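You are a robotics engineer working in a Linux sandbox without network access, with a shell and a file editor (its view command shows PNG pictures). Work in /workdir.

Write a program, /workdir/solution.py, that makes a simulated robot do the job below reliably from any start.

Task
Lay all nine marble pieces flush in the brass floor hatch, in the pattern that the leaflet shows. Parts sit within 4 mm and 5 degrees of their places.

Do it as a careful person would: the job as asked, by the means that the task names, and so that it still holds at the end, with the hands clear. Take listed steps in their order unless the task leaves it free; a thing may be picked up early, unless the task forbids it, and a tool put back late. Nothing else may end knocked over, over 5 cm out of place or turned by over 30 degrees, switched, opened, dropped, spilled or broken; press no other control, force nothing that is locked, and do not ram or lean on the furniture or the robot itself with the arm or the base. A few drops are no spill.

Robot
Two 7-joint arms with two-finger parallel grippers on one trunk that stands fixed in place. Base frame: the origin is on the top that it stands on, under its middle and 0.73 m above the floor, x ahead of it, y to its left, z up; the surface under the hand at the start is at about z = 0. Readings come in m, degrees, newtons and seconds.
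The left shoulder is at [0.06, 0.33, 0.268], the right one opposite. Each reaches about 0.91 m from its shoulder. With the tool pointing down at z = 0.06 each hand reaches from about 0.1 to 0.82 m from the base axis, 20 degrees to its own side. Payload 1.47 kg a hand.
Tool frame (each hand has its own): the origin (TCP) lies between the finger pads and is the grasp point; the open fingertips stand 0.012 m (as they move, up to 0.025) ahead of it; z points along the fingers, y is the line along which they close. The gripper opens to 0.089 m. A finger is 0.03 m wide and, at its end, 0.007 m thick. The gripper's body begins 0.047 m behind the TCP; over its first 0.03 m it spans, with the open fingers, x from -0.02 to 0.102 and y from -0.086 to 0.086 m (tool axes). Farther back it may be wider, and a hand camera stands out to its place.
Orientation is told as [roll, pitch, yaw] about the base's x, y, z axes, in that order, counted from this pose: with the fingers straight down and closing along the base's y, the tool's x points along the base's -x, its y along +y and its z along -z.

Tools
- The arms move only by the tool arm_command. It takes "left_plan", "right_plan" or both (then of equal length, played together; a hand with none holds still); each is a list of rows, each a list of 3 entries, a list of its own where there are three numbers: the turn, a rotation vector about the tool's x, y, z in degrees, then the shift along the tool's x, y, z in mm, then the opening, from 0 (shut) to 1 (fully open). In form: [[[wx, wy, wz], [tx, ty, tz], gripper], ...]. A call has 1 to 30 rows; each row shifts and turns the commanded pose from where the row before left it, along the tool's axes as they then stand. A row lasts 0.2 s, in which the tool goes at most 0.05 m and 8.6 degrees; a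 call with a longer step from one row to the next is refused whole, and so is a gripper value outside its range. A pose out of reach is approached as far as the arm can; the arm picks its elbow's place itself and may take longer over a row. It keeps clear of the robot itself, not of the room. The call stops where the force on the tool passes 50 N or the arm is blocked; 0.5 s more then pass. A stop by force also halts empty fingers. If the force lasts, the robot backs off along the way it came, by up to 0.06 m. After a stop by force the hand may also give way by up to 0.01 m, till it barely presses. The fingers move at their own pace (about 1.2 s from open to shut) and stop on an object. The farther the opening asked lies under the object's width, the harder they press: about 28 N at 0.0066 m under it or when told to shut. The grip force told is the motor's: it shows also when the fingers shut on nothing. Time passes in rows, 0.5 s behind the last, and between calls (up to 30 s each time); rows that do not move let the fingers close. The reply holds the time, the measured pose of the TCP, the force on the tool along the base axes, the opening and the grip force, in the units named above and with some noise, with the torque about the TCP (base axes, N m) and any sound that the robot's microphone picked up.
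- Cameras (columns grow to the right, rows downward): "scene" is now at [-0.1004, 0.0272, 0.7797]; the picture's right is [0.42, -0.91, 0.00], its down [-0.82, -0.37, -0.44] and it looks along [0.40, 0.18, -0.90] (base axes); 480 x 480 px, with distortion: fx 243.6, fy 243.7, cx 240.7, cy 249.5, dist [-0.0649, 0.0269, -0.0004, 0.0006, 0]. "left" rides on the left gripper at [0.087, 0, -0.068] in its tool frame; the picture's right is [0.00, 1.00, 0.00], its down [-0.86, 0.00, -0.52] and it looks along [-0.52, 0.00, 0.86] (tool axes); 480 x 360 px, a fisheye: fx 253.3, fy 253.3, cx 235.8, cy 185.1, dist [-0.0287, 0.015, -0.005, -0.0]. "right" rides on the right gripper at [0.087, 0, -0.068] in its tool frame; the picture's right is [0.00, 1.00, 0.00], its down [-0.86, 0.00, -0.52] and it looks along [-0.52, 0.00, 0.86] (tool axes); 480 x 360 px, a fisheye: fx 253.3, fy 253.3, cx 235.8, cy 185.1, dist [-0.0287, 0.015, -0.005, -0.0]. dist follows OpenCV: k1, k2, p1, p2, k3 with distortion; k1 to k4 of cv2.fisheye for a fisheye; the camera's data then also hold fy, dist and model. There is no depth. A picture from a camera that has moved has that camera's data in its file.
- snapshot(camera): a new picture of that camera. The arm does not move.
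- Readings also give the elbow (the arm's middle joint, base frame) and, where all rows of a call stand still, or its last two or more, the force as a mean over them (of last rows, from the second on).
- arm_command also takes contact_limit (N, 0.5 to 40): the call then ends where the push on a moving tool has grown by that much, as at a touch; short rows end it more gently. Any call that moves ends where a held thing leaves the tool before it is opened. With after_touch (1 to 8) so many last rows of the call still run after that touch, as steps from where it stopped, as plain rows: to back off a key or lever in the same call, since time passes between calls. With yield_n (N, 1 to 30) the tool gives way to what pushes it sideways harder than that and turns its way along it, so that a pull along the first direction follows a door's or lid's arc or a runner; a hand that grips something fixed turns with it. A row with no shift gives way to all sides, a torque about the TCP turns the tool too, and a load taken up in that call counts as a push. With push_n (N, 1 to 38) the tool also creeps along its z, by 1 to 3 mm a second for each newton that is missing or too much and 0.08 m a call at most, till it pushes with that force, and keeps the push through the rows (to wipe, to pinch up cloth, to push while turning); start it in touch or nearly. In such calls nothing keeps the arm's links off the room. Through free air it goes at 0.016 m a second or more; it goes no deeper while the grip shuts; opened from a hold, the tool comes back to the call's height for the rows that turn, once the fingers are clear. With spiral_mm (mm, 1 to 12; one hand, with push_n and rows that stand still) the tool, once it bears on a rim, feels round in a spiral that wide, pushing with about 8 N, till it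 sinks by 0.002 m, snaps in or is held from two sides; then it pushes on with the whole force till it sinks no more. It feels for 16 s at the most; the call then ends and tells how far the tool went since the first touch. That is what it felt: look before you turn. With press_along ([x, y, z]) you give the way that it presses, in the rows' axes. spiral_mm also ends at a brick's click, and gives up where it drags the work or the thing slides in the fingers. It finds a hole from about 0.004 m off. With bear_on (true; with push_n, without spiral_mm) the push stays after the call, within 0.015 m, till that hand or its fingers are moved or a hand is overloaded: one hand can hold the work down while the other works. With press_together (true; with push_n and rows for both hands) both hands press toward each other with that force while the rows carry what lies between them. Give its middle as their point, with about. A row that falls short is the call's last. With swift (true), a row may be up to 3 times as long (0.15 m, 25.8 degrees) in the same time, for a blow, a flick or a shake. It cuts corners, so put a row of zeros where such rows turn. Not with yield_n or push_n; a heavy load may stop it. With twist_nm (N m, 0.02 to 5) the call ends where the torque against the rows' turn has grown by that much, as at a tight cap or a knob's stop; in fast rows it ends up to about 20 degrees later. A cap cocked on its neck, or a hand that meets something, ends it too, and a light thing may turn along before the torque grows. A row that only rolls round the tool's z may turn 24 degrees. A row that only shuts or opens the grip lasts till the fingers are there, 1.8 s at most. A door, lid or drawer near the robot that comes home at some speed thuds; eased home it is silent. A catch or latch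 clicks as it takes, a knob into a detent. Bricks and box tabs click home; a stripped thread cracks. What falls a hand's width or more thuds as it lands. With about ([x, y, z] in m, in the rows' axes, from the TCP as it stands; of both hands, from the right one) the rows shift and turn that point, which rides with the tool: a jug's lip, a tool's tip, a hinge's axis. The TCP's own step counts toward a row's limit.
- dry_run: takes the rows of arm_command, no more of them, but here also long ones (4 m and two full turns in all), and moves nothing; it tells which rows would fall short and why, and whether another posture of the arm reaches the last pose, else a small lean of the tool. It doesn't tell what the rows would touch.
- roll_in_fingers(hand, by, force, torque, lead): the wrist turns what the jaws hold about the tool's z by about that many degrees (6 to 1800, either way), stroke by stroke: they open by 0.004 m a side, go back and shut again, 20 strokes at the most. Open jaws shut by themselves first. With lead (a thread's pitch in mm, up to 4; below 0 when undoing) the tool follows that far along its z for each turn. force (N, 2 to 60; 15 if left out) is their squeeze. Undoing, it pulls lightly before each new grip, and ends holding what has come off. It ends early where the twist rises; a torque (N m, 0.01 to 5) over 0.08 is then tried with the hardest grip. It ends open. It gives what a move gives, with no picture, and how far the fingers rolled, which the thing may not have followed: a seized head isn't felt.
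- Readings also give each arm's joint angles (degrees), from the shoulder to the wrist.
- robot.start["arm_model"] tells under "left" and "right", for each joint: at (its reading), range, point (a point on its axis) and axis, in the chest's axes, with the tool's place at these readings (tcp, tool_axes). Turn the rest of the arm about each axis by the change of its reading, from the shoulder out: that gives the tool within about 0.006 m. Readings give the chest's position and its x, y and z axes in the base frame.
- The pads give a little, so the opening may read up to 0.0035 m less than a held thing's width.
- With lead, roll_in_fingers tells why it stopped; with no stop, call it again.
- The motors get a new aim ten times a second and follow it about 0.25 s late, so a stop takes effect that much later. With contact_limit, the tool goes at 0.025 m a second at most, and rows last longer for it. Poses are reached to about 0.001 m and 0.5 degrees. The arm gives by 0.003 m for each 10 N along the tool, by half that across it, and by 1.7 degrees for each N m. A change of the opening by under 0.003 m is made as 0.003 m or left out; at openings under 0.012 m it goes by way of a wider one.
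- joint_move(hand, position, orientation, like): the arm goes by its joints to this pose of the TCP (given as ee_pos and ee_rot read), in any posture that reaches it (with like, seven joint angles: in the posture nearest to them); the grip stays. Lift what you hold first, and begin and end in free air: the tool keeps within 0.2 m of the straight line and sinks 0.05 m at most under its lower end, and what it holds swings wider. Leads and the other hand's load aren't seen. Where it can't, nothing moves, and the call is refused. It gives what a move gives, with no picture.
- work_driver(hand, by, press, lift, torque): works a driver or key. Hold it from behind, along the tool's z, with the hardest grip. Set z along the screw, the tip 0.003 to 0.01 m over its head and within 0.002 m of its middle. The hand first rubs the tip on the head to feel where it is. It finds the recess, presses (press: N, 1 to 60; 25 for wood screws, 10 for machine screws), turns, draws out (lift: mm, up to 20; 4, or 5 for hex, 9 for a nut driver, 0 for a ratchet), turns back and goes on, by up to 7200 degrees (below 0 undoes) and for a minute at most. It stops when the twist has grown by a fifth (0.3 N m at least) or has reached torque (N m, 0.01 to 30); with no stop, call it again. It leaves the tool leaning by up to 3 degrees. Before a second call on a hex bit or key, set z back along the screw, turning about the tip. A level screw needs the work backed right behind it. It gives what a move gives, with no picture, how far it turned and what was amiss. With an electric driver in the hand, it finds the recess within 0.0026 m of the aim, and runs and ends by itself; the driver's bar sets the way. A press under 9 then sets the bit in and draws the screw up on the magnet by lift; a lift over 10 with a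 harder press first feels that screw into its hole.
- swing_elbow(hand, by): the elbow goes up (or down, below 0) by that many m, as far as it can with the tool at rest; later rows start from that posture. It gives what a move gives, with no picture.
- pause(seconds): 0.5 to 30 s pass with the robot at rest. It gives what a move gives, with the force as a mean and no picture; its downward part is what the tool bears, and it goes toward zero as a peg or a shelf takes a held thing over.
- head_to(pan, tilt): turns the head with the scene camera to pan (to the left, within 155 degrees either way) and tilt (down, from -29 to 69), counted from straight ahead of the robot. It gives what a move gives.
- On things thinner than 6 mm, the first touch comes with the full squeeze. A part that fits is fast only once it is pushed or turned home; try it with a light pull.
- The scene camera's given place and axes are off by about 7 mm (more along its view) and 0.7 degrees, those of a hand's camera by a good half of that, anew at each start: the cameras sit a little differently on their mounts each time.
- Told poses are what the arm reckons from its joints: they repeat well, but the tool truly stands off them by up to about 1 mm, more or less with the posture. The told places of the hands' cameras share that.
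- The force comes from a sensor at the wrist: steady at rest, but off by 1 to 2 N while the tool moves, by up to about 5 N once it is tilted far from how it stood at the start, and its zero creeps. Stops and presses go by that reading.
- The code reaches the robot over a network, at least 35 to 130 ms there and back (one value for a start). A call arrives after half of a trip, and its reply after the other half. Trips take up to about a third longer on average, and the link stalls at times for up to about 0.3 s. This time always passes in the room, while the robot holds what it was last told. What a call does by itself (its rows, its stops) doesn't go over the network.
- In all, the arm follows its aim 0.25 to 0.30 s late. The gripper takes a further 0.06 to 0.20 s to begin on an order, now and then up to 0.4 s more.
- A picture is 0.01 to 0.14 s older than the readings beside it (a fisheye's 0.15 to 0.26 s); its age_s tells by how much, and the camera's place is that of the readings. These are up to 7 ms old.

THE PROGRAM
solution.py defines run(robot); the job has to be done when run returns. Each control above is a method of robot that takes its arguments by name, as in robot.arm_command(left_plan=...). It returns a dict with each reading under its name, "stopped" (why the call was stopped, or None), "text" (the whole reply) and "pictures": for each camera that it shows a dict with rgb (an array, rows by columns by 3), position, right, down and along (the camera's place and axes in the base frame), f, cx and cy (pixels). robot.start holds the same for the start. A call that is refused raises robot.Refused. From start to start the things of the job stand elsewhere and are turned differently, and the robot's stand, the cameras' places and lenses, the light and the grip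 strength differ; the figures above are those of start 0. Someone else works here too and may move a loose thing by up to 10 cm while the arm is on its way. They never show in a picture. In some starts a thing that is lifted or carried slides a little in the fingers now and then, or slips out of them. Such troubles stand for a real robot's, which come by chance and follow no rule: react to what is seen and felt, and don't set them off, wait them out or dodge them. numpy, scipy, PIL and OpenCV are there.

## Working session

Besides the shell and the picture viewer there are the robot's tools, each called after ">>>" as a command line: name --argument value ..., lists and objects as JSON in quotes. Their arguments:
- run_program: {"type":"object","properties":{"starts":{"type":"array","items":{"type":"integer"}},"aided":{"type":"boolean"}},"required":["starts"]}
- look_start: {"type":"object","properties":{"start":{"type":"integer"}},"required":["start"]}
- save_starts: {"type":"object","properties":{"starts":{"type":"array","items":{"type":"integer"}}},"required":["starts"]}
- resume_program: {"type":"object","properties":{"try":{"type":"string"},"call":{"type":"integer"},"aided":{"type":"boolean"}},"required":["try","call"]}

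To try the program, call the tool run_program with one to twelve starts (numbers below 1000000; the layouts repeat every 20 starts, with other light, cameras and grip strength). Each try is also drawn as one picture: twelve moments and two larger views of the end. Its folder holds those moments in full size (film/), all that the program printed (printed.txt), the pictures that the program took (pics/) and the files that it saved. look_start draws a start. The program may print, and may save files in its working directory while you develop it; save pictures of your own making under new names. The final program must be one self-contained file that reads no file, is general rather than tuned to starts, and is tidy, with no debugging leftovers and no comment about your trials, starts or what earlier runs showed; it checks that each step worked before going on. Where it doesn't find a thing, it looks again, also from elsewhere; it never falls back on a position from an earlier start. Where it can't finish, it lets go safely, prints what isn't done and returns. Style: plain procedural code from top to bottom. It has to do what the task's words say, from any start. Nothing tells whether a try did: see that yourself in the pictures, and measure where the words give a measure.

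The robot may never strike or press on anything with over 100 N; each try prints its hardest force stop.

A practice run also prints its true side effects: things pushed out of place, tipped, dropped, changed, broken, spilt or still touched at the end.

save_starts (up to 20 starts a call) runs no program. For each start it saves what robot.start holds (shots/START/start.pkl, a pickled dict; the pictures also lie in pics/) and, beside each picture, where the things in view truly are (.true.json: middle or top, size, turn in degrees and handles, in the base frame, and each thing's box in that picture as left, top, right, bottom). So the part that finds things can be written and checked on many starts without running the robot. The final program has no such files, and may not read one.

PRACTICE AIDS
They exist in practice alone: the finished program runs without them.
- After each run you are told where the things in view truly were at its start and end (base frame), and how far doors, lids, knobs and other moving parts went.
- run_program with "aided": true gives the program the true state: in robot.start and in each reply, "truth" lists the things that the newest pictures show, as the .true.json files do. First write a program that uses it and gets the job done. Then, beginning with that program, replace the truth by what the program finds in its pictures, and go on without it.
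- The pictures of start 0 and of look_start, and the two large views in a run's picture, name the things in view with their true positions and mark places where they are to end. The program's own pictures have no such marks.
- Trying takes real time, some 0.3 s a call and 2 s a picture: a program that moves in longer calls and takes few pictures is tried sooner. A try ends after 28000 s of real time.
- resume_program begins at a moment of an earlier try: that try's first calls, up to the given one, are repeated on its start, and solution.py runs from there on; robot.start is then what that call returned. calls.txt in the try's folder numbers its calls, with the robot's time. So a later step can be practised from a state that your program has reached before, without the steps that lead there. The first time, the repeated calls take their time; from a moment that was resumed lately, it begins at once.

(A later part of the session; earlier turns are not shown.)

>>> run_program --starts '[100,101,102,103,104,105,106,107,108,109,110,111]'

```text
start 100: the program ran to its end; ended at 586 s after 381 calls; force stops 0; side effects: none; picture: runs/025_start100/film.png
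truly, at the start (base frame, m): floor hatch middle [0.324, 0.23, 0.011], turned -178.0 degrees; amber border strip middle [0.185, 0.489, 0.016], turned -101.0 degrees; white marble tile middle [0.172, 0.068, 0.016], turned -86.0 degrees; amber border strip middle [0.24, 0.479, 0.016], turned 79.0 degrees; black marble tile middle [0.343, -0.112, 0.015], turned 175.0 degrees; amber border strip middle [0.295, 0.469, 0.016], turned -101.0 degrees; white marble tile middle [0.357, 0.019, 0.016], turned -15.0 degrees; amber border strip middle [0.367, 0.461, 0.016], turned -88.0 degrees; black marble tile middle [0.148, -0.054, 0.014], turned 2.0 degrees; amber diamond middle [0.243, -0.012, 0.016], turned 94.0 degrees; leaflet middle [0.553, 0.169, 0.133], turned -92.0 degrees; blue parts board middle [0.255, -0.005, 0.004], turned -90.0 degrees; blue parts board middle [0.268, 0.474, 0.004], turned -101.0 degrees
truly, at the end (base frame, m): floor hatch middle [0.324, 0.23, 0.011], turned -178.0 degrees; amber border strip middle [0.321, 0.293, 0.014], turned -178.0 degrees; white marble tile middle [0.297, 0.255, 0.014], turned 92.0 degrees; amber border strip middle [0.261, 0.228, 0.014], turned -88.0 degrees; black marble tile middle [0.299, 0.203, 0.014], turned -178.0 degrees; amber border strip middle [0.387, 0.232, 0.014], turned 92.0 degrees; white marble tile middle [0.351, 0.205, 0.014], turned -88.0 degrees; amber border strip middle [0.327, 0.167, 0.014], turned 2.0 degrees; black marble tile middle [0.348, 0.257, 0.014], turned 3.0 degrees; amber diamond middle [0.324, 0.23, 0.014], turned -132.0 degrees; blue parts board middle [0.268, 0.474, 0.004], turned -101.0 degrees; yellow napkin middle [0.237, 0.842, 0.023], its own corners [[0.224, 0.852,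 0.007], [0.273, 0.777, 0.005], [0.242, 0.806, 0.046], [0.25, 0.894, 0.005]], 15% lying open; white linen tub middle [0.25, 0.845, 0.015], turned -90.0 degrees
All nine pieces are laid.

start 101: the program ran to its end; ended at 509 s after 357 calls; force stops 0; side effects: none; picture: runs/025_start101/film.png
truly, at the start (base frame, m): floor hatch middle [0.302, 0.162, 0.011], turned 176.0 degrees; amber border strip middle [0.23, 0.367, 0.016], turned -90.0 degrees; white marble tile middle [0.222, 0.013, 0.016], turned 115.0 degrees; amber border strip middle [0.286, 0.367, 0.016], turned 90.0 degrees; black marble tile middle [0.34, -0.109, 0.016], turned 135.0 degrees; amber border strip middle [0.342, 0.366, 0.016], turned -90.0 degrees; white marble tile middle [0.389, -0.013, 0.016], turned -71.0 degrees; amber border strip middle [0.398, 0.366, 0.016], turned -90.0 degrees; black marble tile middle [0.191, -0.139, 0.013], turned -99.0 degrees; amber diamond middle [0.282, -0.019, 0.016], turned 169.0 degrees; leaflet middle [0.568, 0.114, 0.133], turned -87.0 degrees; blue parts board middle [0.31, -0.044, 0.004], turned -91.0 degrees; blue parts board middle [0.314, 0.366, 0.004], turned -90.0 degrees
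truly, at the end (base frame, m): floor hatch middle [0.302, 0.162, 0.011], turned 176.0 degrees; amber border strip middle [0.298, 0.099, 0.014], turned -4.0 degrees; white marble tile middle [0.278, 0.189, 0.014], turned 86.0 degrees; amber border strip middle [0.239, 0.165, 0.014], turned -94.0 degrees; black marble tile middle [0.274, 0.137, 0.014], turned 176.0 degrees; amber border strip middle [0.365, 0.157, 0.014], turned 86.0 degrees; white marble tile middle [0.326, 0.134, 0.014], turned -94.0 degrees; amber border strip middle [0.306, 0.224, 0.014], turned 176.0 degrees; black marble tile middle [0.33, 0.185, 0.014], turned -4.0 degrees; amber diamond middle [0.302, 0.162, 0.014], turned -48.0 degrees; yellow napkin middle [0.287, 0.792, 0.023], its own corners [[0.274, 0.802, 0.007], [0.323, 0.727, 0.005], [0.292, 0.756, 0.046], [0.3, 0.844, 0.005]], 15% lying open; white linen tub middle [0.3, 0.795, 0.015], turned -90.0 degrees; blue parts board middle [0.314, 0.366, 0.004], turned -90.0 degrees
All nine pieces are laid.

start 102: the program ran to its end; ended at 656 s after 449 calls; force stops 0; side effects: none; picture: runs/025_start102/film.png
truly, at the start (base frame, m): floor hatch middle [0.333, 0.165, 0.011], turned -99.0 degrees; amber border strip middle [0.231, 0.38, 0.016], turned -90.0 degrees; white marble tile middle [0.271, 0.025, 0.016], turned 104.0 degrees; amber border strip middle [0.286, 0.411, 0.016], turned 91.0 degrees; black marble tile middle [0.283, -0.135, 0.016], turned 161.0 degrees; amber border strip middle [0.343, 0.38, 0.016], turned -90.0 degrees; white marble tile middle [0.381, -0.012, 0.016], turned 150.0 degrees; amber border strip middle [0.399, 0.38, 0.016], turned -90.0 degrees; black marble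 tile middle [0.125, -0.147, 0.008], turned -74.0 degrees; amber diamond middle [0.305, -0.055, 0.016], turned -90.0 degrees; leaflet middle [0.573, 0.221, 0.133], turned -84.0 degrees; blue parts board middle [0.305, -0.055, 0.004], turned -90.0 degrees; blue parts board middle [0.315, 0.38, 0.004], turned -90.0 degrees
truly, at the end (base frame, m): floor hatch middle [0.333, 0.165, 0.011], turned -99.0 degrees; amber border strip middle [0.324, 0.103, 0.014], turned -9.0 degrees; white marble tile middle [0.312, 0.195, 0.014], turned 81.0 degrees; amber border strip middle [0.271, 0.175, 0.014], turned -99.0 degrees; black marble tile middle [0.303, 0.143, 0.014], turned 171.0 degrees; amber border strip middle [0.396, 0.156, 0.014], turned 81.0 degrees; white marble tile middle [0.355, 0.135, 0.014], turned -99.0 degrees; amber border strip middle [0.343, 0.227, 0.014], turned 171.0 degrees; black marble tile middle [0.362, 0.187, 0.014], turned -9.0 degrees; amber diamond middle [0.334, 0.165, 0.014], turned 34.0 degrees; yellow napkin middle [0.287, 0.792, 0.023], its own corners [[0.274, 0.802, 0.007], [0.323, 0.727, 0.005], [0.292, 0.756, 0.046], [0.3, 0.844, 0.005]], 15% lying open; blue parts board middle [0.315, 0.38, 0.004], turned -90.0 degrees; white linen tub middle [0.3, 0.795, 0.015], turned -90.0 degrees
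All nine pieces are laid.

start 103: the program ran to its end; ended at 553 s after 361 calls; force stops 0; side effects: none; picture: runs/025_start103/film.png
truly, at the start (base frame, m): floor hatch middle [0.339, 0.179, 0.011], turned -86.0 degrees; amber border strip middle [0.224, 0.418, 0.016], turned -76.0 degrees; white marble tile middle [0.283, 0.041, 0.016], turned -142.0 degrees; amber border strip middle [0.287, 0.38, 0.016], turned 90.0 degrees; black marble tile middle [0.346, -0.155, 0.016], turned 17.0 degrees; amber border strip middle [0.343, 0.38, 0.016], turned -90.0 degrees; white marble tile middle [0.414, -0.005, 0.014], turned 93.0 degrees; amber border strip middle [0.399, 0.38, 0.016], turned -90.0 degrees; black marble tile middle [0.134, -0.136, 0.008], turned 49.0 degrees; amber diamond middle [0.305, -0.055, 0.016], turned -90.0 degrees; leaflet middle [0.579, 0.173, 0.133], turned -85.0 degrees; blue parts board middle [0.315, 0.38, 0.004], turned -90.0 degrees; blue parts board middle [0.305, -0.055, 0.004], turned -90.0 degrees
truly, at the end (base frame, m): floor hatch middle [0.339, 0.179, 0.011], turned -86.0 degrees; amber border strip middle [0.345, 0.116, 0.014], turned 4.0 degrees; white marble tile middle [0.311, 0.203, 0.014], turned 94.0 degrees; amber border strip middle [0.276, 0.174, 0.014], turned -86.0 degrees; black marble tile middle [0.315, 0.151, 0.014], turned -176.0 degrees; amber border strip middle [0.402, 0.184, 0.014], turned 94.0 degrees; white marble tile middle [0.367, 0.155, 0.014], turned -85.0 degrees; amber border strip middle [0.334, 0.242, 0.014], turned -176.0 degrees; black marble tile middle [0.363, 0.207, 0.014], turned 5.0 degrees; amber diamond middle [0.341, 0.18, 0.014], turned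 140.0 degrees; yellow napkin middle [0.287, 0.792, 0.023], its own corners [[0.274, 0.802, 0.007], [0.323, 0.727, 0.005], [0.292, 0.756, 0.046], [0.3, 0.844, 0.005]], 15% lying open; blue parts board middle [0.315, 0.38, 0.004], turned -90.0 degrees; white linen tub middle [0.3, 0.795, 0.015], turned -90.0 degrees
All nine pieces are laid.

start 104: the program ran to its end; ended at 530 s after 365 calls; force stops 0; side effects: none; picture: runs/025_start104/film.png
truly, at the start (base frame, m): floor hatch middle [0.3, 0.215, 0.011], turned -90.0 degrees; amber border strip middle [0.22, 0.458, 0.016], turned -96.0 degrees; white marble tile middle [0.238, 0.022, 0.016], turned 26.0 degrees; amber border strip middle [0.276, 0.452, 0.016], turned 84.0 degrees; black marble tile middle [0.348, -0.095, 0.016], turned -179.0 degrees; amber border strip middle [0.404, 0.519, 0.016], turned 20.0 degrees; white marble tile middle [0.377, -0.008, 0.016], turned -36.0 degrees; amber border strip middle [0.428, 0.378, 0.008], turned 76.0 degrees; black marble tile middle [0.222, -0.116, 0.013], turned 150.0 degrees; amber diamond middle [0.311, -0.008, 0.016], turned -96.0 degrees; leaflet middle [0.603, 0.173, 0.133], turned -93.0 degrees; blue parts board middle [0.311, -0.008, 0.004], turned -96.0 degrees; blue parts board middle [0.303, 0.449, 0.004], turned -96.0 degrees
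truly, at the end (base frame, m): floor hatch middle [0.3, 0.215, 0.011], turned -90.0 degrees; amber border strip middle [0.363, 0.215, 0.014], turned 90.0 degrees; white marble tile middle [0.274, 0.24, 0.014], turned 90.0 degrees; amber border strip middle [0.237, 0.215, 0.014], turned -90.0 degrees; black marble tile middle [0.274, 0.189, 0.014], turned -180.0 degrees; amber border strip middle [0.301, 0.152, 0.014], turned 0.0 degrees; white marble tile middle [0.326, 0.189, 0.014], turned -90.0 degrees; amber border strip middle [0.3, 0.278, 0.014], turned -180.0 degrees; black marble tile middle [0.326, 0.24, 0.014], turned 0.0 degrees; amber diamond middle [0.3, 0.215, 0.014], turned 45.0 degrees; blue parts board middle [0.304, 0.449, 0.004], turned -96.0 degrees; yellow napkin middle [0.287, 0.842, 0.023], its own corners [[0.274, 0.852, 0.007], [0.323, 0.777, 0.005], [0.292, 0.806, 0.046], [0.3, 0.894, 0.005]], 15% lying open; white linen tub middle [0.3, 0.845, 0.015], turned -90.0 degrees
All nine pieces are laid.

start 105: the program ran to its end; ended at 585 s after 423 calls; force stops 0; side effects: none; picture: runs/025_start105/film.png
truly, at the start (base frame, m): floor hatch middle [0.31, 0.108, 0.011], turned -96.0 degrees; amber border strip middle [0.243, 0.346, 0.016], turned -77.0 degrees; white marble tile middle [0.225, -0.054, 0.016], turned -36.0 degrees; amber border strip middle [0.296, 0.38, 0.016], turned -75.0 degrees; black marble tile middle [0.393, -0.195, 0.016], turned 41.0 degrees; amber border strip middle [0.352, 0.372, 0.016], turned -77.0 degrees; white marble tile middle [0.338, -0.031, 0.016], turned -62.0 degrees; amber border strip middle [0.432, 0.414, 0.015], turned -91.0 degrees; black marble tile middle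 [0.193, -0.191, 0.014], turned 123.0 degrees; amber diamond middle [0.305, -0.105, 0.016], turned -90.0 degrees; leaflet middle [0.588, 0.083, 0.133], turned -95.0 degrees; blue parts board middle [0.305, -0.105, 0.004], turned -90.0 degrees; blue parts board middle [0.325, 0.366, 0.004], turned -77.0 degrees
truly, at the end (base frame, m): floor hatch middle [0.31, 0.108, 0.011], turned -96.0 degrees; amber border strip middle [0.304, 0.045, 0.014], turned -6.0 degrees; white marble tile middle [0.286, 0.136, 0.014], turned 84.0 degrees; amber border strip middle [0.247, 0.114, 0.014], turned -96.0 degrees; black marble tile middle [0.281, 0.084, 0.014], turned 174.0 degrees; amber border strip middle [0.373, 0.101, 0.014], turned 84.0 degrees; white marble tile middle [0.333, 0.079, 0.014], turned -96.0 degrees; amber border strip middle [0.316, 0.171, 0.014], turned 174.0 degrees; black marble tile middle [0.337, 0.13, 0.014], turned -5.0 degrees; amber diamond middle [0.31, 0.108, 0.014], turned 39.0 degrees; yellow napkin middle [0.287, 0.742, 0.023], its own corners [[0.274, 0.752, 0.007], [0.323, 0.677, 0.005], [0.292, 0.706, 0.046], [0.3, 0.794, 0.005]], 15% lying open; white linen tub middle [0.3, 0.745, 0.015], turned -90.0 degrees; blue parts board middle [0.325, 0.366, 0.004], turned -77.0 degrees
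All nine pieces are laid.

start 106: the program ran to its end; ended at 521 s after 374 calls; force stops 0; side effects: none; picture: runs/025_start106/film.png
truly, at the start (base frame, m): floor hatch middle [0.358, 0.168, 0.011], turned -90.0 degrees; amber border strip middle [0.23, 0.423, 0.016], turned -92.0 degrees; white marble tile middle [0.24, 0.016, 0.016], turned 5.0 degrees; amber border strip middle [0.285, 0.421, 0.016], turned 88.0 degrees; black marble tile middle [0.415, -0.1, 0.015], turned 71.0 degrees; amber border strip middle [0.341, 0.418, 0.016], turned -92.0 degrees; white marble tile middle [0.376, -0.011, 0.016], turned 14.0 degrees; amber border strip middle [0.411, 0.38, 0.016], turned -118.0 degrees; black marble tile middle [0.221, -0.155, 0.015], turned 128.0 degrees; amber diamond middle [0.305, -0.038, 0.016], turned -85.0 degrees; leaflet middle [0.597, 0.128, 0.133], turned -89.0 degrees; blue parts board middle [0.305, -0.038, 0.004], turned -85.0 degrees; blue parts board middle [0.313, 0.42, 0.004], turned -92.0 degrees
truly, at the end (base frame, m): floor hatch middle [0.358, 0.168, 0.011], turned -90.0 degrees; amber border strip middle [0.357, 0.104, 0.014], turned 0.0 degrees; white marble tile middle [0.331, 0.194, 0.014], turned 90.0 degrees; amber border strip middle [0.294, 0.167, 0.014], turned -90.0 degrees; black marble tile middle [0.332, 0.141, 0.014], turned -180.0 degrees; amber border strip middle [0.421, 0.168, 0.014], turned 90.0 degrees; white marble tile middle [0.384, 0.142, 0.014], turned -90.0 degrees; amber border strip middle [0.356, 0.231, 0.014], turned -180.0 degrees; black marble tile middle [0.383, 0.194, 0.014], turned 0.0 degrees; amber diamond middle [0.356, 0.167, 0.014], turned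 -45.0 degrees; blue parts board middle [0.313, 0.42, 0.004], turned -92.0 degrees; yellow napkin middle [0.287, 0.792, 0.023], its own corners [[0.274, 0.802, 0.007], [0.323, 0.727, 0.005], [0.292, 0.756, 0.046], [0.3, 0.844, 0.005]], 15% lying open; white linen tub middle [0.3, 0.795, 0.015], turned -90.0 degrees
All nine pieces are laid.

start 107: the program ran to its end; ended at 629 s after 462 calls; force stops 0; side effects: none; picture: runs/025_start107/film.png
truly, at the start (base frame, m): floor hatch middle [0.3, 0.165, 0.011], turned -90.0 degrees; amber border strip middle [0.23, 0.366, 0.016], turned -90.0 degrees; white marble tile middle [0.27, 0.031, 0.016], turned 177.0 degrees; amber border strip middle [0.286, 0.367, 0.016], turned 90.0 degrees; black marble tile middle [0.393, -0.11, 0.016], turned 141.0 degrees; amber border strip middle [0.335, 0.468, 0.015], turned 88.0 degrees; white marble tile middle [0.367, 0.027, 0.016], turned 134.0 degrees; amber border strip middle [0.398, 0.367, 0.016], turned -90.0 degrees; black marble tile middle [0.189, -0.114, 0.013], turned -178.0 degrees; amber diamond middle [0.306, -0.053, 0.016], turned -91.0 degrees; leaflet middle [0.569, 0.115, 0.133], turned -86.0 degrees; blue parts board middle [0.306, -0.053, 0.004], turned -91.0 degrees; blue parts board middle [0.314, 0.367, 0.004], turned -90.0 degrees
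truly, at the end (base frame, m): floor hatch middle [0.3, 0.165, 0.011], turned -90.0 degrees; amber border strip middle [0.299, 0.228, 0.014], turned -180.0 degrees; white marble tile middle [0.274, 0.191, 0.014], turned 90.0 degrees; amber border strip middle [0.237, 0.165, 0.014], turned -90.0 degrees; black marble tile middle [0.326, 0.191, 0.014], turned 0.0 degrees; amber border strip middle [0.363, 0.166, 0.014], turned 90.0 degrees; white marble tile middle [0.326, 0.139, 0.014], turned -90.0 degrees; amber border strip middle [0.3, 0.102, 0.014], turned 0.0 degrees; black marble tile middle [0.274, 0.139, 0.014], turned -180.0 degrees; amber diamond middle [0.301, 0.166, 0.014], turned 135.0 degrees; yellow napkin middle [0.287, 0.792, 0.023], its own corners [[0.274, 0.802, 0.007], [0.323, 0.727, 0.005], [0.292, 0.756, 0.046], [0.3, 0.844, 0.005]], 15% lying open; white linen tub middle [0.3, 0.795, 0.015], turned -90.0 degrees; blue parts board middle [0.314, 0.367, 0.004], turned -90.0 degrees
All nine pieces are laid.

start 108: the program ran to its end; ended at 571 s after 402 calls; force stops 0; side effects: none; picture: runs/025_start108/film.png
truly, at the start (base frame, m): floor hatch middle [0.269, 0.119, 0.011], turned 176.0 degrees; amber border strip middle [0.181, 0.33, 0.016], turned -90.0 degrees; white marble tile middle [0.209, -0.023, 0.016], turned 125.0 degrees; amber border strip middle [0.237, 0.33, 0.016], turned 90.0 degrees; black marble tile middle [0.348, -0.146, 0.016], turned -142.0 degrees; amber border strip middle [0.293, 0.33, 0.016], turned -90.0 degrees; white marble tile middle [0.361, -0.019, 0.015], turned -113.0 degrees; amber border strip middle [0.349, 0.33, 0.016], turned -90.0 degrees; black marble tile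 middle [0.166, -0.152, 0.016], turned -63.0 degrees; amber diamond middle [0.255, -0.105, 0.016], turned -90.0 degrees; leaflet middle [0.522, 0.165, 0.133], turned -90.0 degrees; blue parts board middle [0.255, -0.105, 0.004], turned -90.0 degrees; blue parts board middle [0.265, 0.33, 0.004], turned -90.0 degrees
truly, at the end (base frame, m): floor hatch middle [0.269, 0.119, 0.011], turned 176.0 degrees; amber border strip middle [0.265, 0.056, 0.014], turned -4.0 degrees; white marble tile middle [0.246, 0.147, 0.014], turned 86.0 degrees; amber border strip middle [0.274, 0.182, 0.014], turned 176.0 degrees; black marble tile middle [0.242, 0.095, 0.014], turned 176.0 degrees; amber border strip middle [0.206, 0.123, 0.014], turned -94.0 degrees; white marble tile middle [0.293, 0.091, 0.014], turned -94.0 degrees; amber border strip middle [0.332, 0.115, 0.014], turned 86.0 degrees; black marble tile middle [0.296, 0.142, 0.014], turned -4.0 degrees; amber diamond middle [0.269, 0.119, 0.014], turned -51.0 degrees; yellow napkin middle [0.237, 0.742, 0.023], its own corners [[0.224, 0.752, 0.007], [0.273, 0.677, 0.005], [0.242, 0.706, 0.046], [0.25, 0.794, 0.005]], 15% lying open; white linen tub middle [0.25, 0.745, 0.015], turned -90.0 degrees; blue parts board middle [0.265, 0.33, 0.004], turned -90.0 degrees
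All nine pieces are laid.

start 109: the program ran to its end; ended at 555 s after 380 calls; force stops 0; side effects: none; picture: runs/025_start109/film.png
truly, at the start (base frame, m): floor hatch middle [0.316, 0.126, 0.011], turned -86.0 degrees; amber border strip middle [0.214, 0.336, 0.016], turned 93.0 degrees; white marble tile middle [0.211, -0.054, 0.016], turned -19.0 degrees; amber border strip middle [0.287, 0.33, 0.016], turned 90.0 degrees; black marble tile middle [0.384, -0.149, 0.016], turned 29.0 degrees; amber border strip middle [0.343, 0.33, 0.016], turned -90.0 degrees; white marble tile middle [0.357, -0.025, 0.016], turned 17.0 degrees; amber border strip middle [0.399, 0.33, 0.016], turned -90.0 degrees; black marble tile middle [0.157, -0.168, 0.008], turned 170.0 degrees; amber diamond middle [0.289, -0.047, 0.016], turned -73.0 degrees; leaflet middle [0.552, 0.052, 0.133], turned -91.0 degrees; blue parts board middle [0.305, -0.105, 0.004], turned -90.0 degrees; blue parts board middle [0.315, 0.33, 0.004], turned -90.0 degrees
truly, at the end (base frame, m): floor hatch middle [0.316, 0.126, 0.011], turned -86.0 degrees; amber border strip middle [0.321, 0.063, 0.014], turned 4.0 degrees; white marble tile middle [0.288, 0.15, 0.014], turned 94.0 degrees; amber border strip middle [0.253, 0.122, 0.014], turned -86.0 degrees; black marble tile middle [0.292, 0.098, 0.014], turned -176.0 degrees; amber border strip middle [0.379, 0.131, 0.014], turned 94.0 degrees; white marble tile middle [0.344, 0.103, 0.014], turned -86.0 degrees; amber border strip middle [0.312, 0.189, 0.014], turned -176.0 degrees; black marble tile middle [0.34, 0.153, 0.014], turned 5.0 degrees; amber diamond middle [0.317, 0.126, 0.014], turned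 49.0 degrees; yellow napkin middle [0.287, 0.742, 0.023], its own corners [[0.274, 0.752, 0.007], [0.323, 0.677, 0.005], [0.292, 0.706, 0.046], [0.3, 0.794, 0.005]], 15% lying open; white linen tub middle [0.3, 0.745, 0.015], turned -90.0 degrees; blue parts board middle [0.315, 0.33, 0.004], turned -90.0 degrees
All nine pieces are laid.

start 110: the program ran to its end; ended at 534 s after 362 calls; force stops 0; side effects: none; picture: runs/025_start110/film.png
truly, at the start (base frame, m): floor hatch middle [0.359, 0.173, 0.011], turned 90.0 degrees; amber border strip middle [0.222, 0.428, 0.016], turned 69.0 degrees; white marble tile middle [0.291, 0.028, 0.016], turned -150.0 degrees; amber border strip middle [0.281, 0.393, 0.016], turned 87.0 degrees; black marble tile middle [0.405, -0.114, 0.016], turned 105.0 degrees; amber border strip middle [0.361, 0.386, 0.016], turned -97.0 degrees; white marble tile middle [0.394, 0.002, 0.016], turned 71.0 degrees; amber border strip middle [0.417, 0.473, 0.016], turned 88.0 degrees; black marble tile middle [0.108, -0.171, 0.008], turned 126.0 degrees; amber diamond middle [0.305, -0.055, 0.016], turned -90.0 degrees; blue parts board middle [0.305, -0.055, 0.004], turned -90.0 degrees; leaflet middle [0.578, 0.232, 0.133], turned -86.0 degrees; blue parts board middle [0.309, 0.391, 0.004], turned -93.0 degrees
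truly, at the end (base frame, m): floor hatch middle [0.359, 0.173, 0.011], turned 90.0 degrees; amber border strip middle [0.422, 0.173, 0.014], turned 90.0 degrees; white marble tile middle [0.334, 0.199, 0.014], turned 90.0 degrees; amber border strip middle [0.297, 0.173, 0.014], turned -90.0 degrees; black marble tile middle [0.334, 0.147, 0.014], turned -180.0 degrees; amber border strip middle [0.36, 0.11, 0.014], turned 0.0 degrees; white marble tile middle [0.386, 0.147, 0.014], turned -90.0 degrees; amber border strip middle [0.359, 0.237, 0.014], turned -180.0 degrees; black marble tile middle [0.384, 0.199, 0.014], turned 0.0 degrees; amber diamond middle [0.359, 0.173, 0.014], turned 45.0 degrees; yellow napkin middle [0.287, 0.792, 0.023], its own corners [[0.274, 0.802, 0.007], [0.323, 0.727, 0.005], [0.292, 0.756, 0.046], [0.3, 0.844, 0.005]], 15% lying open; blue parts board middle [0.309, 0.391, 0.004], turned -93.0 degrees; white linen tub middle [0.3, 0.795, 0.015], turned -90.0 degrees
All nine pieces are laid.

start 111: the program ran to its end; ended at 562 s after 391 calls; force stops 0; side effects: none; picture: runs/025_start111/film.png
truly, at the start (base frame, m): floor hatch middle [0.311, 0.159, 0.011], turned 80.0 degrees; amber border strip middle [0.208, 0.345, 0.016], turned -101.0 degrees; white marble tile middle [0.283, 0.007, 0.016], turned 122.0 degrees; amber border strip middle [0.287, 0.38, 0.016], turned 90.0 degrees; black marble tile middle [0.401, -0.154, 0.016], turned -1.0 degrees; amber border strip middle [0.343, 0.38, 0.016], turned -90.0 degrees; white marble tile middle [0.368, -0.025, 0.016], turned -85.0 degrees; amber border strip middle [0.399, 0.38, 0.016], turned -90.0 degrees; black marble tile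 middle [0.187, -0.151, 0.012], turned -177.0 degrees; amber diamond middle [0.212, 0.005, 0.016], turned 80.0 degrees; leaflet middle [0.59, 0.226, 0.133], turned -86.0 degrees; blue parts board middle [0.304, -0.056, 0.004], turned -89.0 degrees; blue parts board middle [0.315, 0.38, 0.004], turned -90.0 degrees
truly, at the end (base frame, m): floor hatch middle [0.311, 0.159, 0.011], turned 80.0 degrees; amber border strip middle [0.3, 0.097, 0.014], turned -10.0 degrees; white marble tile middle [0.29, 0.189, 0.014], turned 80.0 degrees; amber border strip middle [0.249, 0.171, 0.014], turned -100.0 degrees; black marble tile middle [0.281, 0.138, 0.014], turned 170.0 degrees; amber border strip middle [0.373, 0.148, 0.014], turned 80.0 degrees; white marble tile middle [0.332, 0.129, 0.014], turned -100.0 degrees; amber border strip middle [0.323, 0.221, 0.014], turned 170.0 degrees; black marble tile middle [0.341, 0.181, 0.014], turned -10.0 degrees; amber diamond middle [0.312, 0.161, 0.014], turned -56.0 degrees; yellow napkin middle [0.287, 0.792, 0.023], its own corners [[0.274, 0.802, 0.007], [0.323, 0.727, 0.005], [0.292, 0.756, 0.046], [0.3, 0.844, 0.005]], 15% lying open; blue parts board middle [0.315, 0.38, 0.004], turned -90.0 degrees; white linen tub middle [0.3, 0.795, 0.015], turned -90.0 degrees
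All nine pieces are laid.
```

```bash
cd /workdir && cmp solution.py clean_v23.py && echo same; ls runs | tail -14; ls runs/025_start100; for s in 100 101 102 103 104 105 106 107 108 109 110 111; do echo "== $s"; cat runs/025_start$s/printed.txt | cut -c1-200; done
```

```text
same
024_start67
024_start70
025_start100
025_start101
025_start102
025_start103
025_start104
025_start105
025_start106
025_start107
025_start108
025_start109
025_start110
025_start111
calls.txt
film
film.png
pics
printed.txt
solution.py
== 100
All nine pieces are laid.
== 101
All nine pieces are laid.
== 102
All nine pieces are laid.
== 103
All nine pieces are laid.
== 104
All nine pieces are laid.
== 105
All nine pieces are laid.
== 106
All nine pieces are laid.
== 107
All nine pieces are laid.
== 108
All nine pieces are laid.
== 109
All nine pieces are laid.
== 110
All nine pieces are laid.
== 111
All nine pieces are laid.
```

View /workdir/runs/025_start107/film.png

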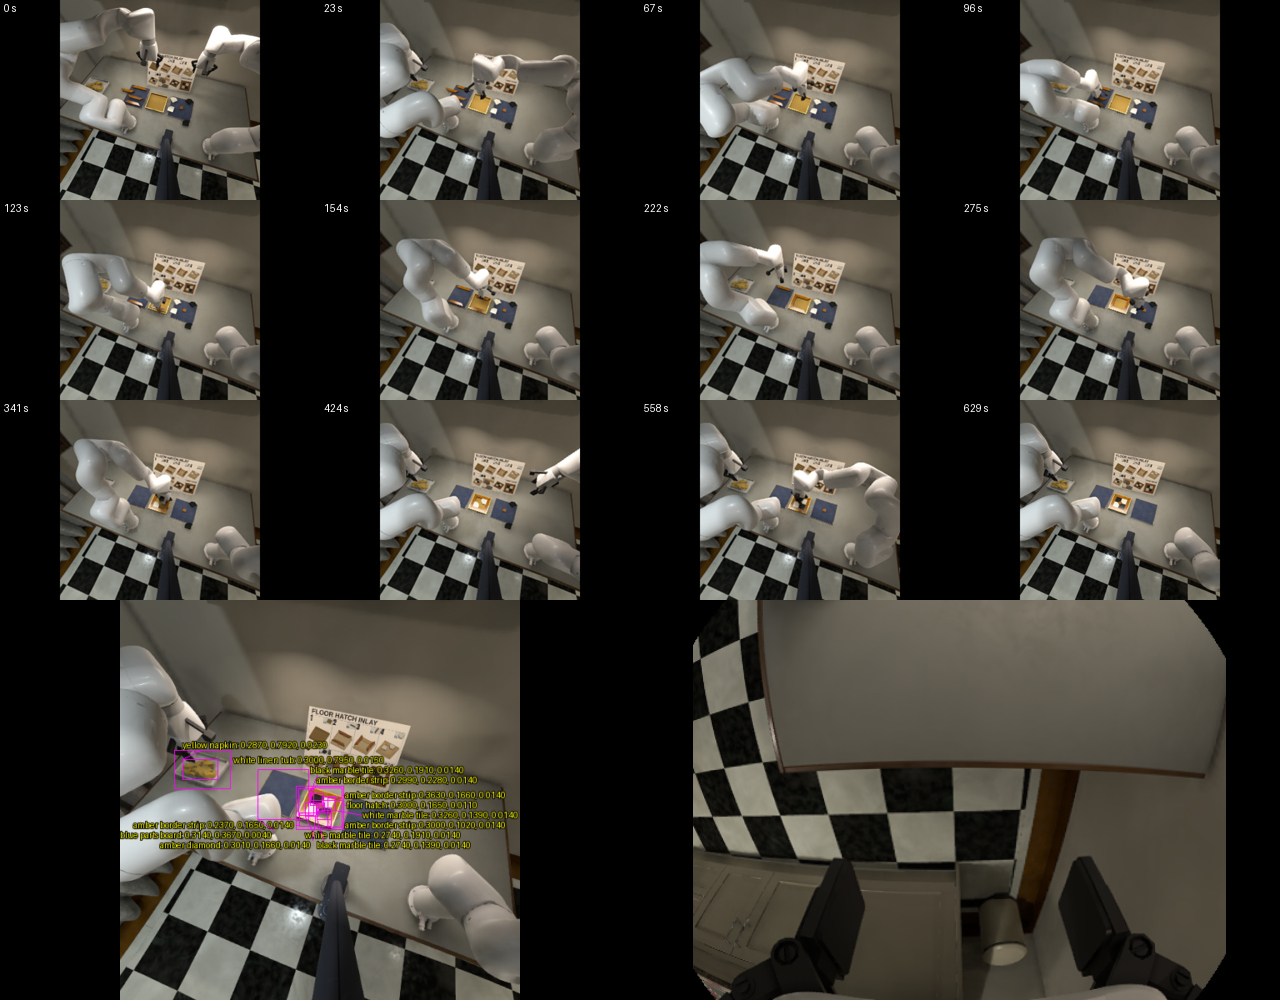

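```bash
cd /workdir && cat > m025.py <<'E'
import numpy as np
# hatch, then pieces (kind, x, y, turn) as told after run 025
R={
100:((.324,.23,-178),"s .321 .293 -178;w .297 .255 92;s .261 .228 -88;b .299 .203 -178;s .387 .232 92;w .351 .205 -88;s .327 .167 2;b .348 .257 3;d .324 .23 -132"),
101:((.302,.162,176),"s .298 .099 -4;w .278 .189 86;s .239 .165 -94;b .274 .137 176;s .365 .157 86;w .326 .134 -94;s .306 .224 176;b .33 .185 -4;d .302 .162 -48"),
102:((.333,.165,-99),"s .324 .103 -9;w .312 .195 81;s .271 .175 -99;b .303 .143 171;s .396 .156 81;w .355 .135 -99;s .343 .227 171;b .362 .187 -9;d .334 .165 34"),
103:((.339,.179,-86),"s .345 .116 4;w .311 .203 94;s .276 .174 -86;b .315 .151 -176;s .402 .184 94;w .367 .155 -85;s .334 .242 -176;b .363 .207 5;d .341 .18 140"),
104:((.3,.215,-90),"s .363 .215 90;w .274 .24 90;s .237 .215 -90;b .274 .189 -180;s .301 .152 0;w .326 .189 -90;s .3 .278 -180;b .326 .24 0;d .3 .215 45"),
105:((.31,.108,-96),"s .304 .045 -6;w .286 .136 84;s .247 .114 -96;b .281 .084 174;s .373 .101 84;w .333 .079 -96;s .316 .171 174;b .337 .13 -5;d .31 .108 39"),
106:((.358,.168,-90),"s .357 .104 0;w .331 .194 90;s .294 .167 -90;b .332 .141 -180;s .421 .168 90;w .384 .142 -90;s .356 .231 -180;b .383 .194 0;d .356 .167 -45"),
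107:((.3,.165,-90),"s .299 .228 -180;w .274 .191 90;s .237 .165 -90;b .326 .191 0;s .363 .166 90;w .326 .139 -90;s .3 .102 0;b .274 .139 -180;d .301 .166 135"),
108:((.269,.119,176),"s .265 .056 -4;w .246 .147 86;s .274 .182 176;b .242 .095 176;s .206 .123 -94;w .293 .091 -94;s .332 .115 86;b .296 .142 -4;d .269 .119 -51"),
109:((.316,.126,-86),"s .321 .063 4;w .288 .15 94;s .253 .122 -86;b .292 .098 -176;s .379 .131 94;w .344 .103 -86;s .312 .189 -176;b .34 .153 5;d .317 .126 49"),
110:((.359,.173,90),"s .422 .173 90;w .334 .199 90;s .297 .173 -90;b .334 .147 -180;s .36 .11 0;w .386 .147 -90;s .359 .237 -180;b .384 .199 0;d .359 .173 45"),
111:((.311,.159,80),"s .3 .097 -10;w .29 .189 80;s .249 .171 -100;b .281 .138 170;s .373 .148 80;w .332 .129 -100;s .323 .221 170;b .341 .181 -10;d .312 .161 -56"),
}
T={'s':[(.063,0,90),(-.063,0,-90),(0,.063,180),(0,-.063,0)],'w':[(-.0257,.0257,90),(.0257,-.0257,-90)],'b':[(.0257,.0257,0),(-.0257,-.0257,180)],'d':[(0,0,45)]}
for s,((hx,hy,a),txt) in R.items():
    a=(a+45)%90-45; c,n=np.cos(np.radians(a)),np.sin(np.radians(a)); out=[];used=set()
    for it in txt.split(';'):
        k,x,y,t=it.split(); dx,dy=float(x)-hx,float(y)-hy; u,v=c*dx+n*dy,-n*dx+c*dy
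        p=min(T[k],key=lambda p:np.hypot(p[0]-u,p[1]-v)); used.add(p); per=90 if k=='d' else 360
        out.append((np.hypot(p[0]-u,p[1]-v)*1e3,abs((float(t)-a-p[2]+per/2)%per-per/2),k))
    print(s,len(used),'worst mm %.1f %s'%(max(out)[0],max(out)[2]),'worst deg %.0f %s'%max((o[1],o[2]) for o in out))
E
python3 m025.py; for s in 100 101 102 103 104 105 106 107 108 109 110 111; do echo $s $(grep -ci "left the\|slip\|thud\|lost\|drop" runs/025_start$s/calls.txt); done; head -5 runs/025_start107/calls.txt | cut -c1-300; ls runs/025_start107/film runs/025_start107/pics | tail -20
```

```text
100 9 worst mm 0.9 b worst deg 1 d
101 9 worst mm 1.4 s worst deg 1 d
102 9 worst mm 1.2 s worst deg 2 d
103 9 worst mm 2.2 d worst deg 1 w
104 9 worst mm 1.0 s worst deg 0 w
105 9 worst mm 1.5 b worst deg 1 b
106 9 worst mm 2.2 d worst deg 0 w
107 9 worst mm 1.4 d worst deg 0 w
108 9 worst mm 1.0 w worst deg 2 d
109 9 worst mm 1.0 w worst deg 1 b
110 9 worst mm 1.3 w worst deg 0 w
111 9 worst mm 2.2 d worst deg 1 d
100 0
101 0
102 0
103 0
104 0
105 0
106 0
107 0
108 0
109 0
110 0
111 0
1 5.6 s arm_command
2 7.4 s swing_elbow
3 8.2 s arm_command
4 13.2 s arm_command
5 14.4 s swing_elbow
456_right.json
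456_right.png
458_right.json
458_right.png
471_right.json
471_right.png
473_right.json
473_right.png
475_right.json
475_right.png
483_right.json
483_right.png
485_right.json
485_right.png
498_right.json
498_right.png
501_right.json
501_right.png
505_right.json
505_right.png
```

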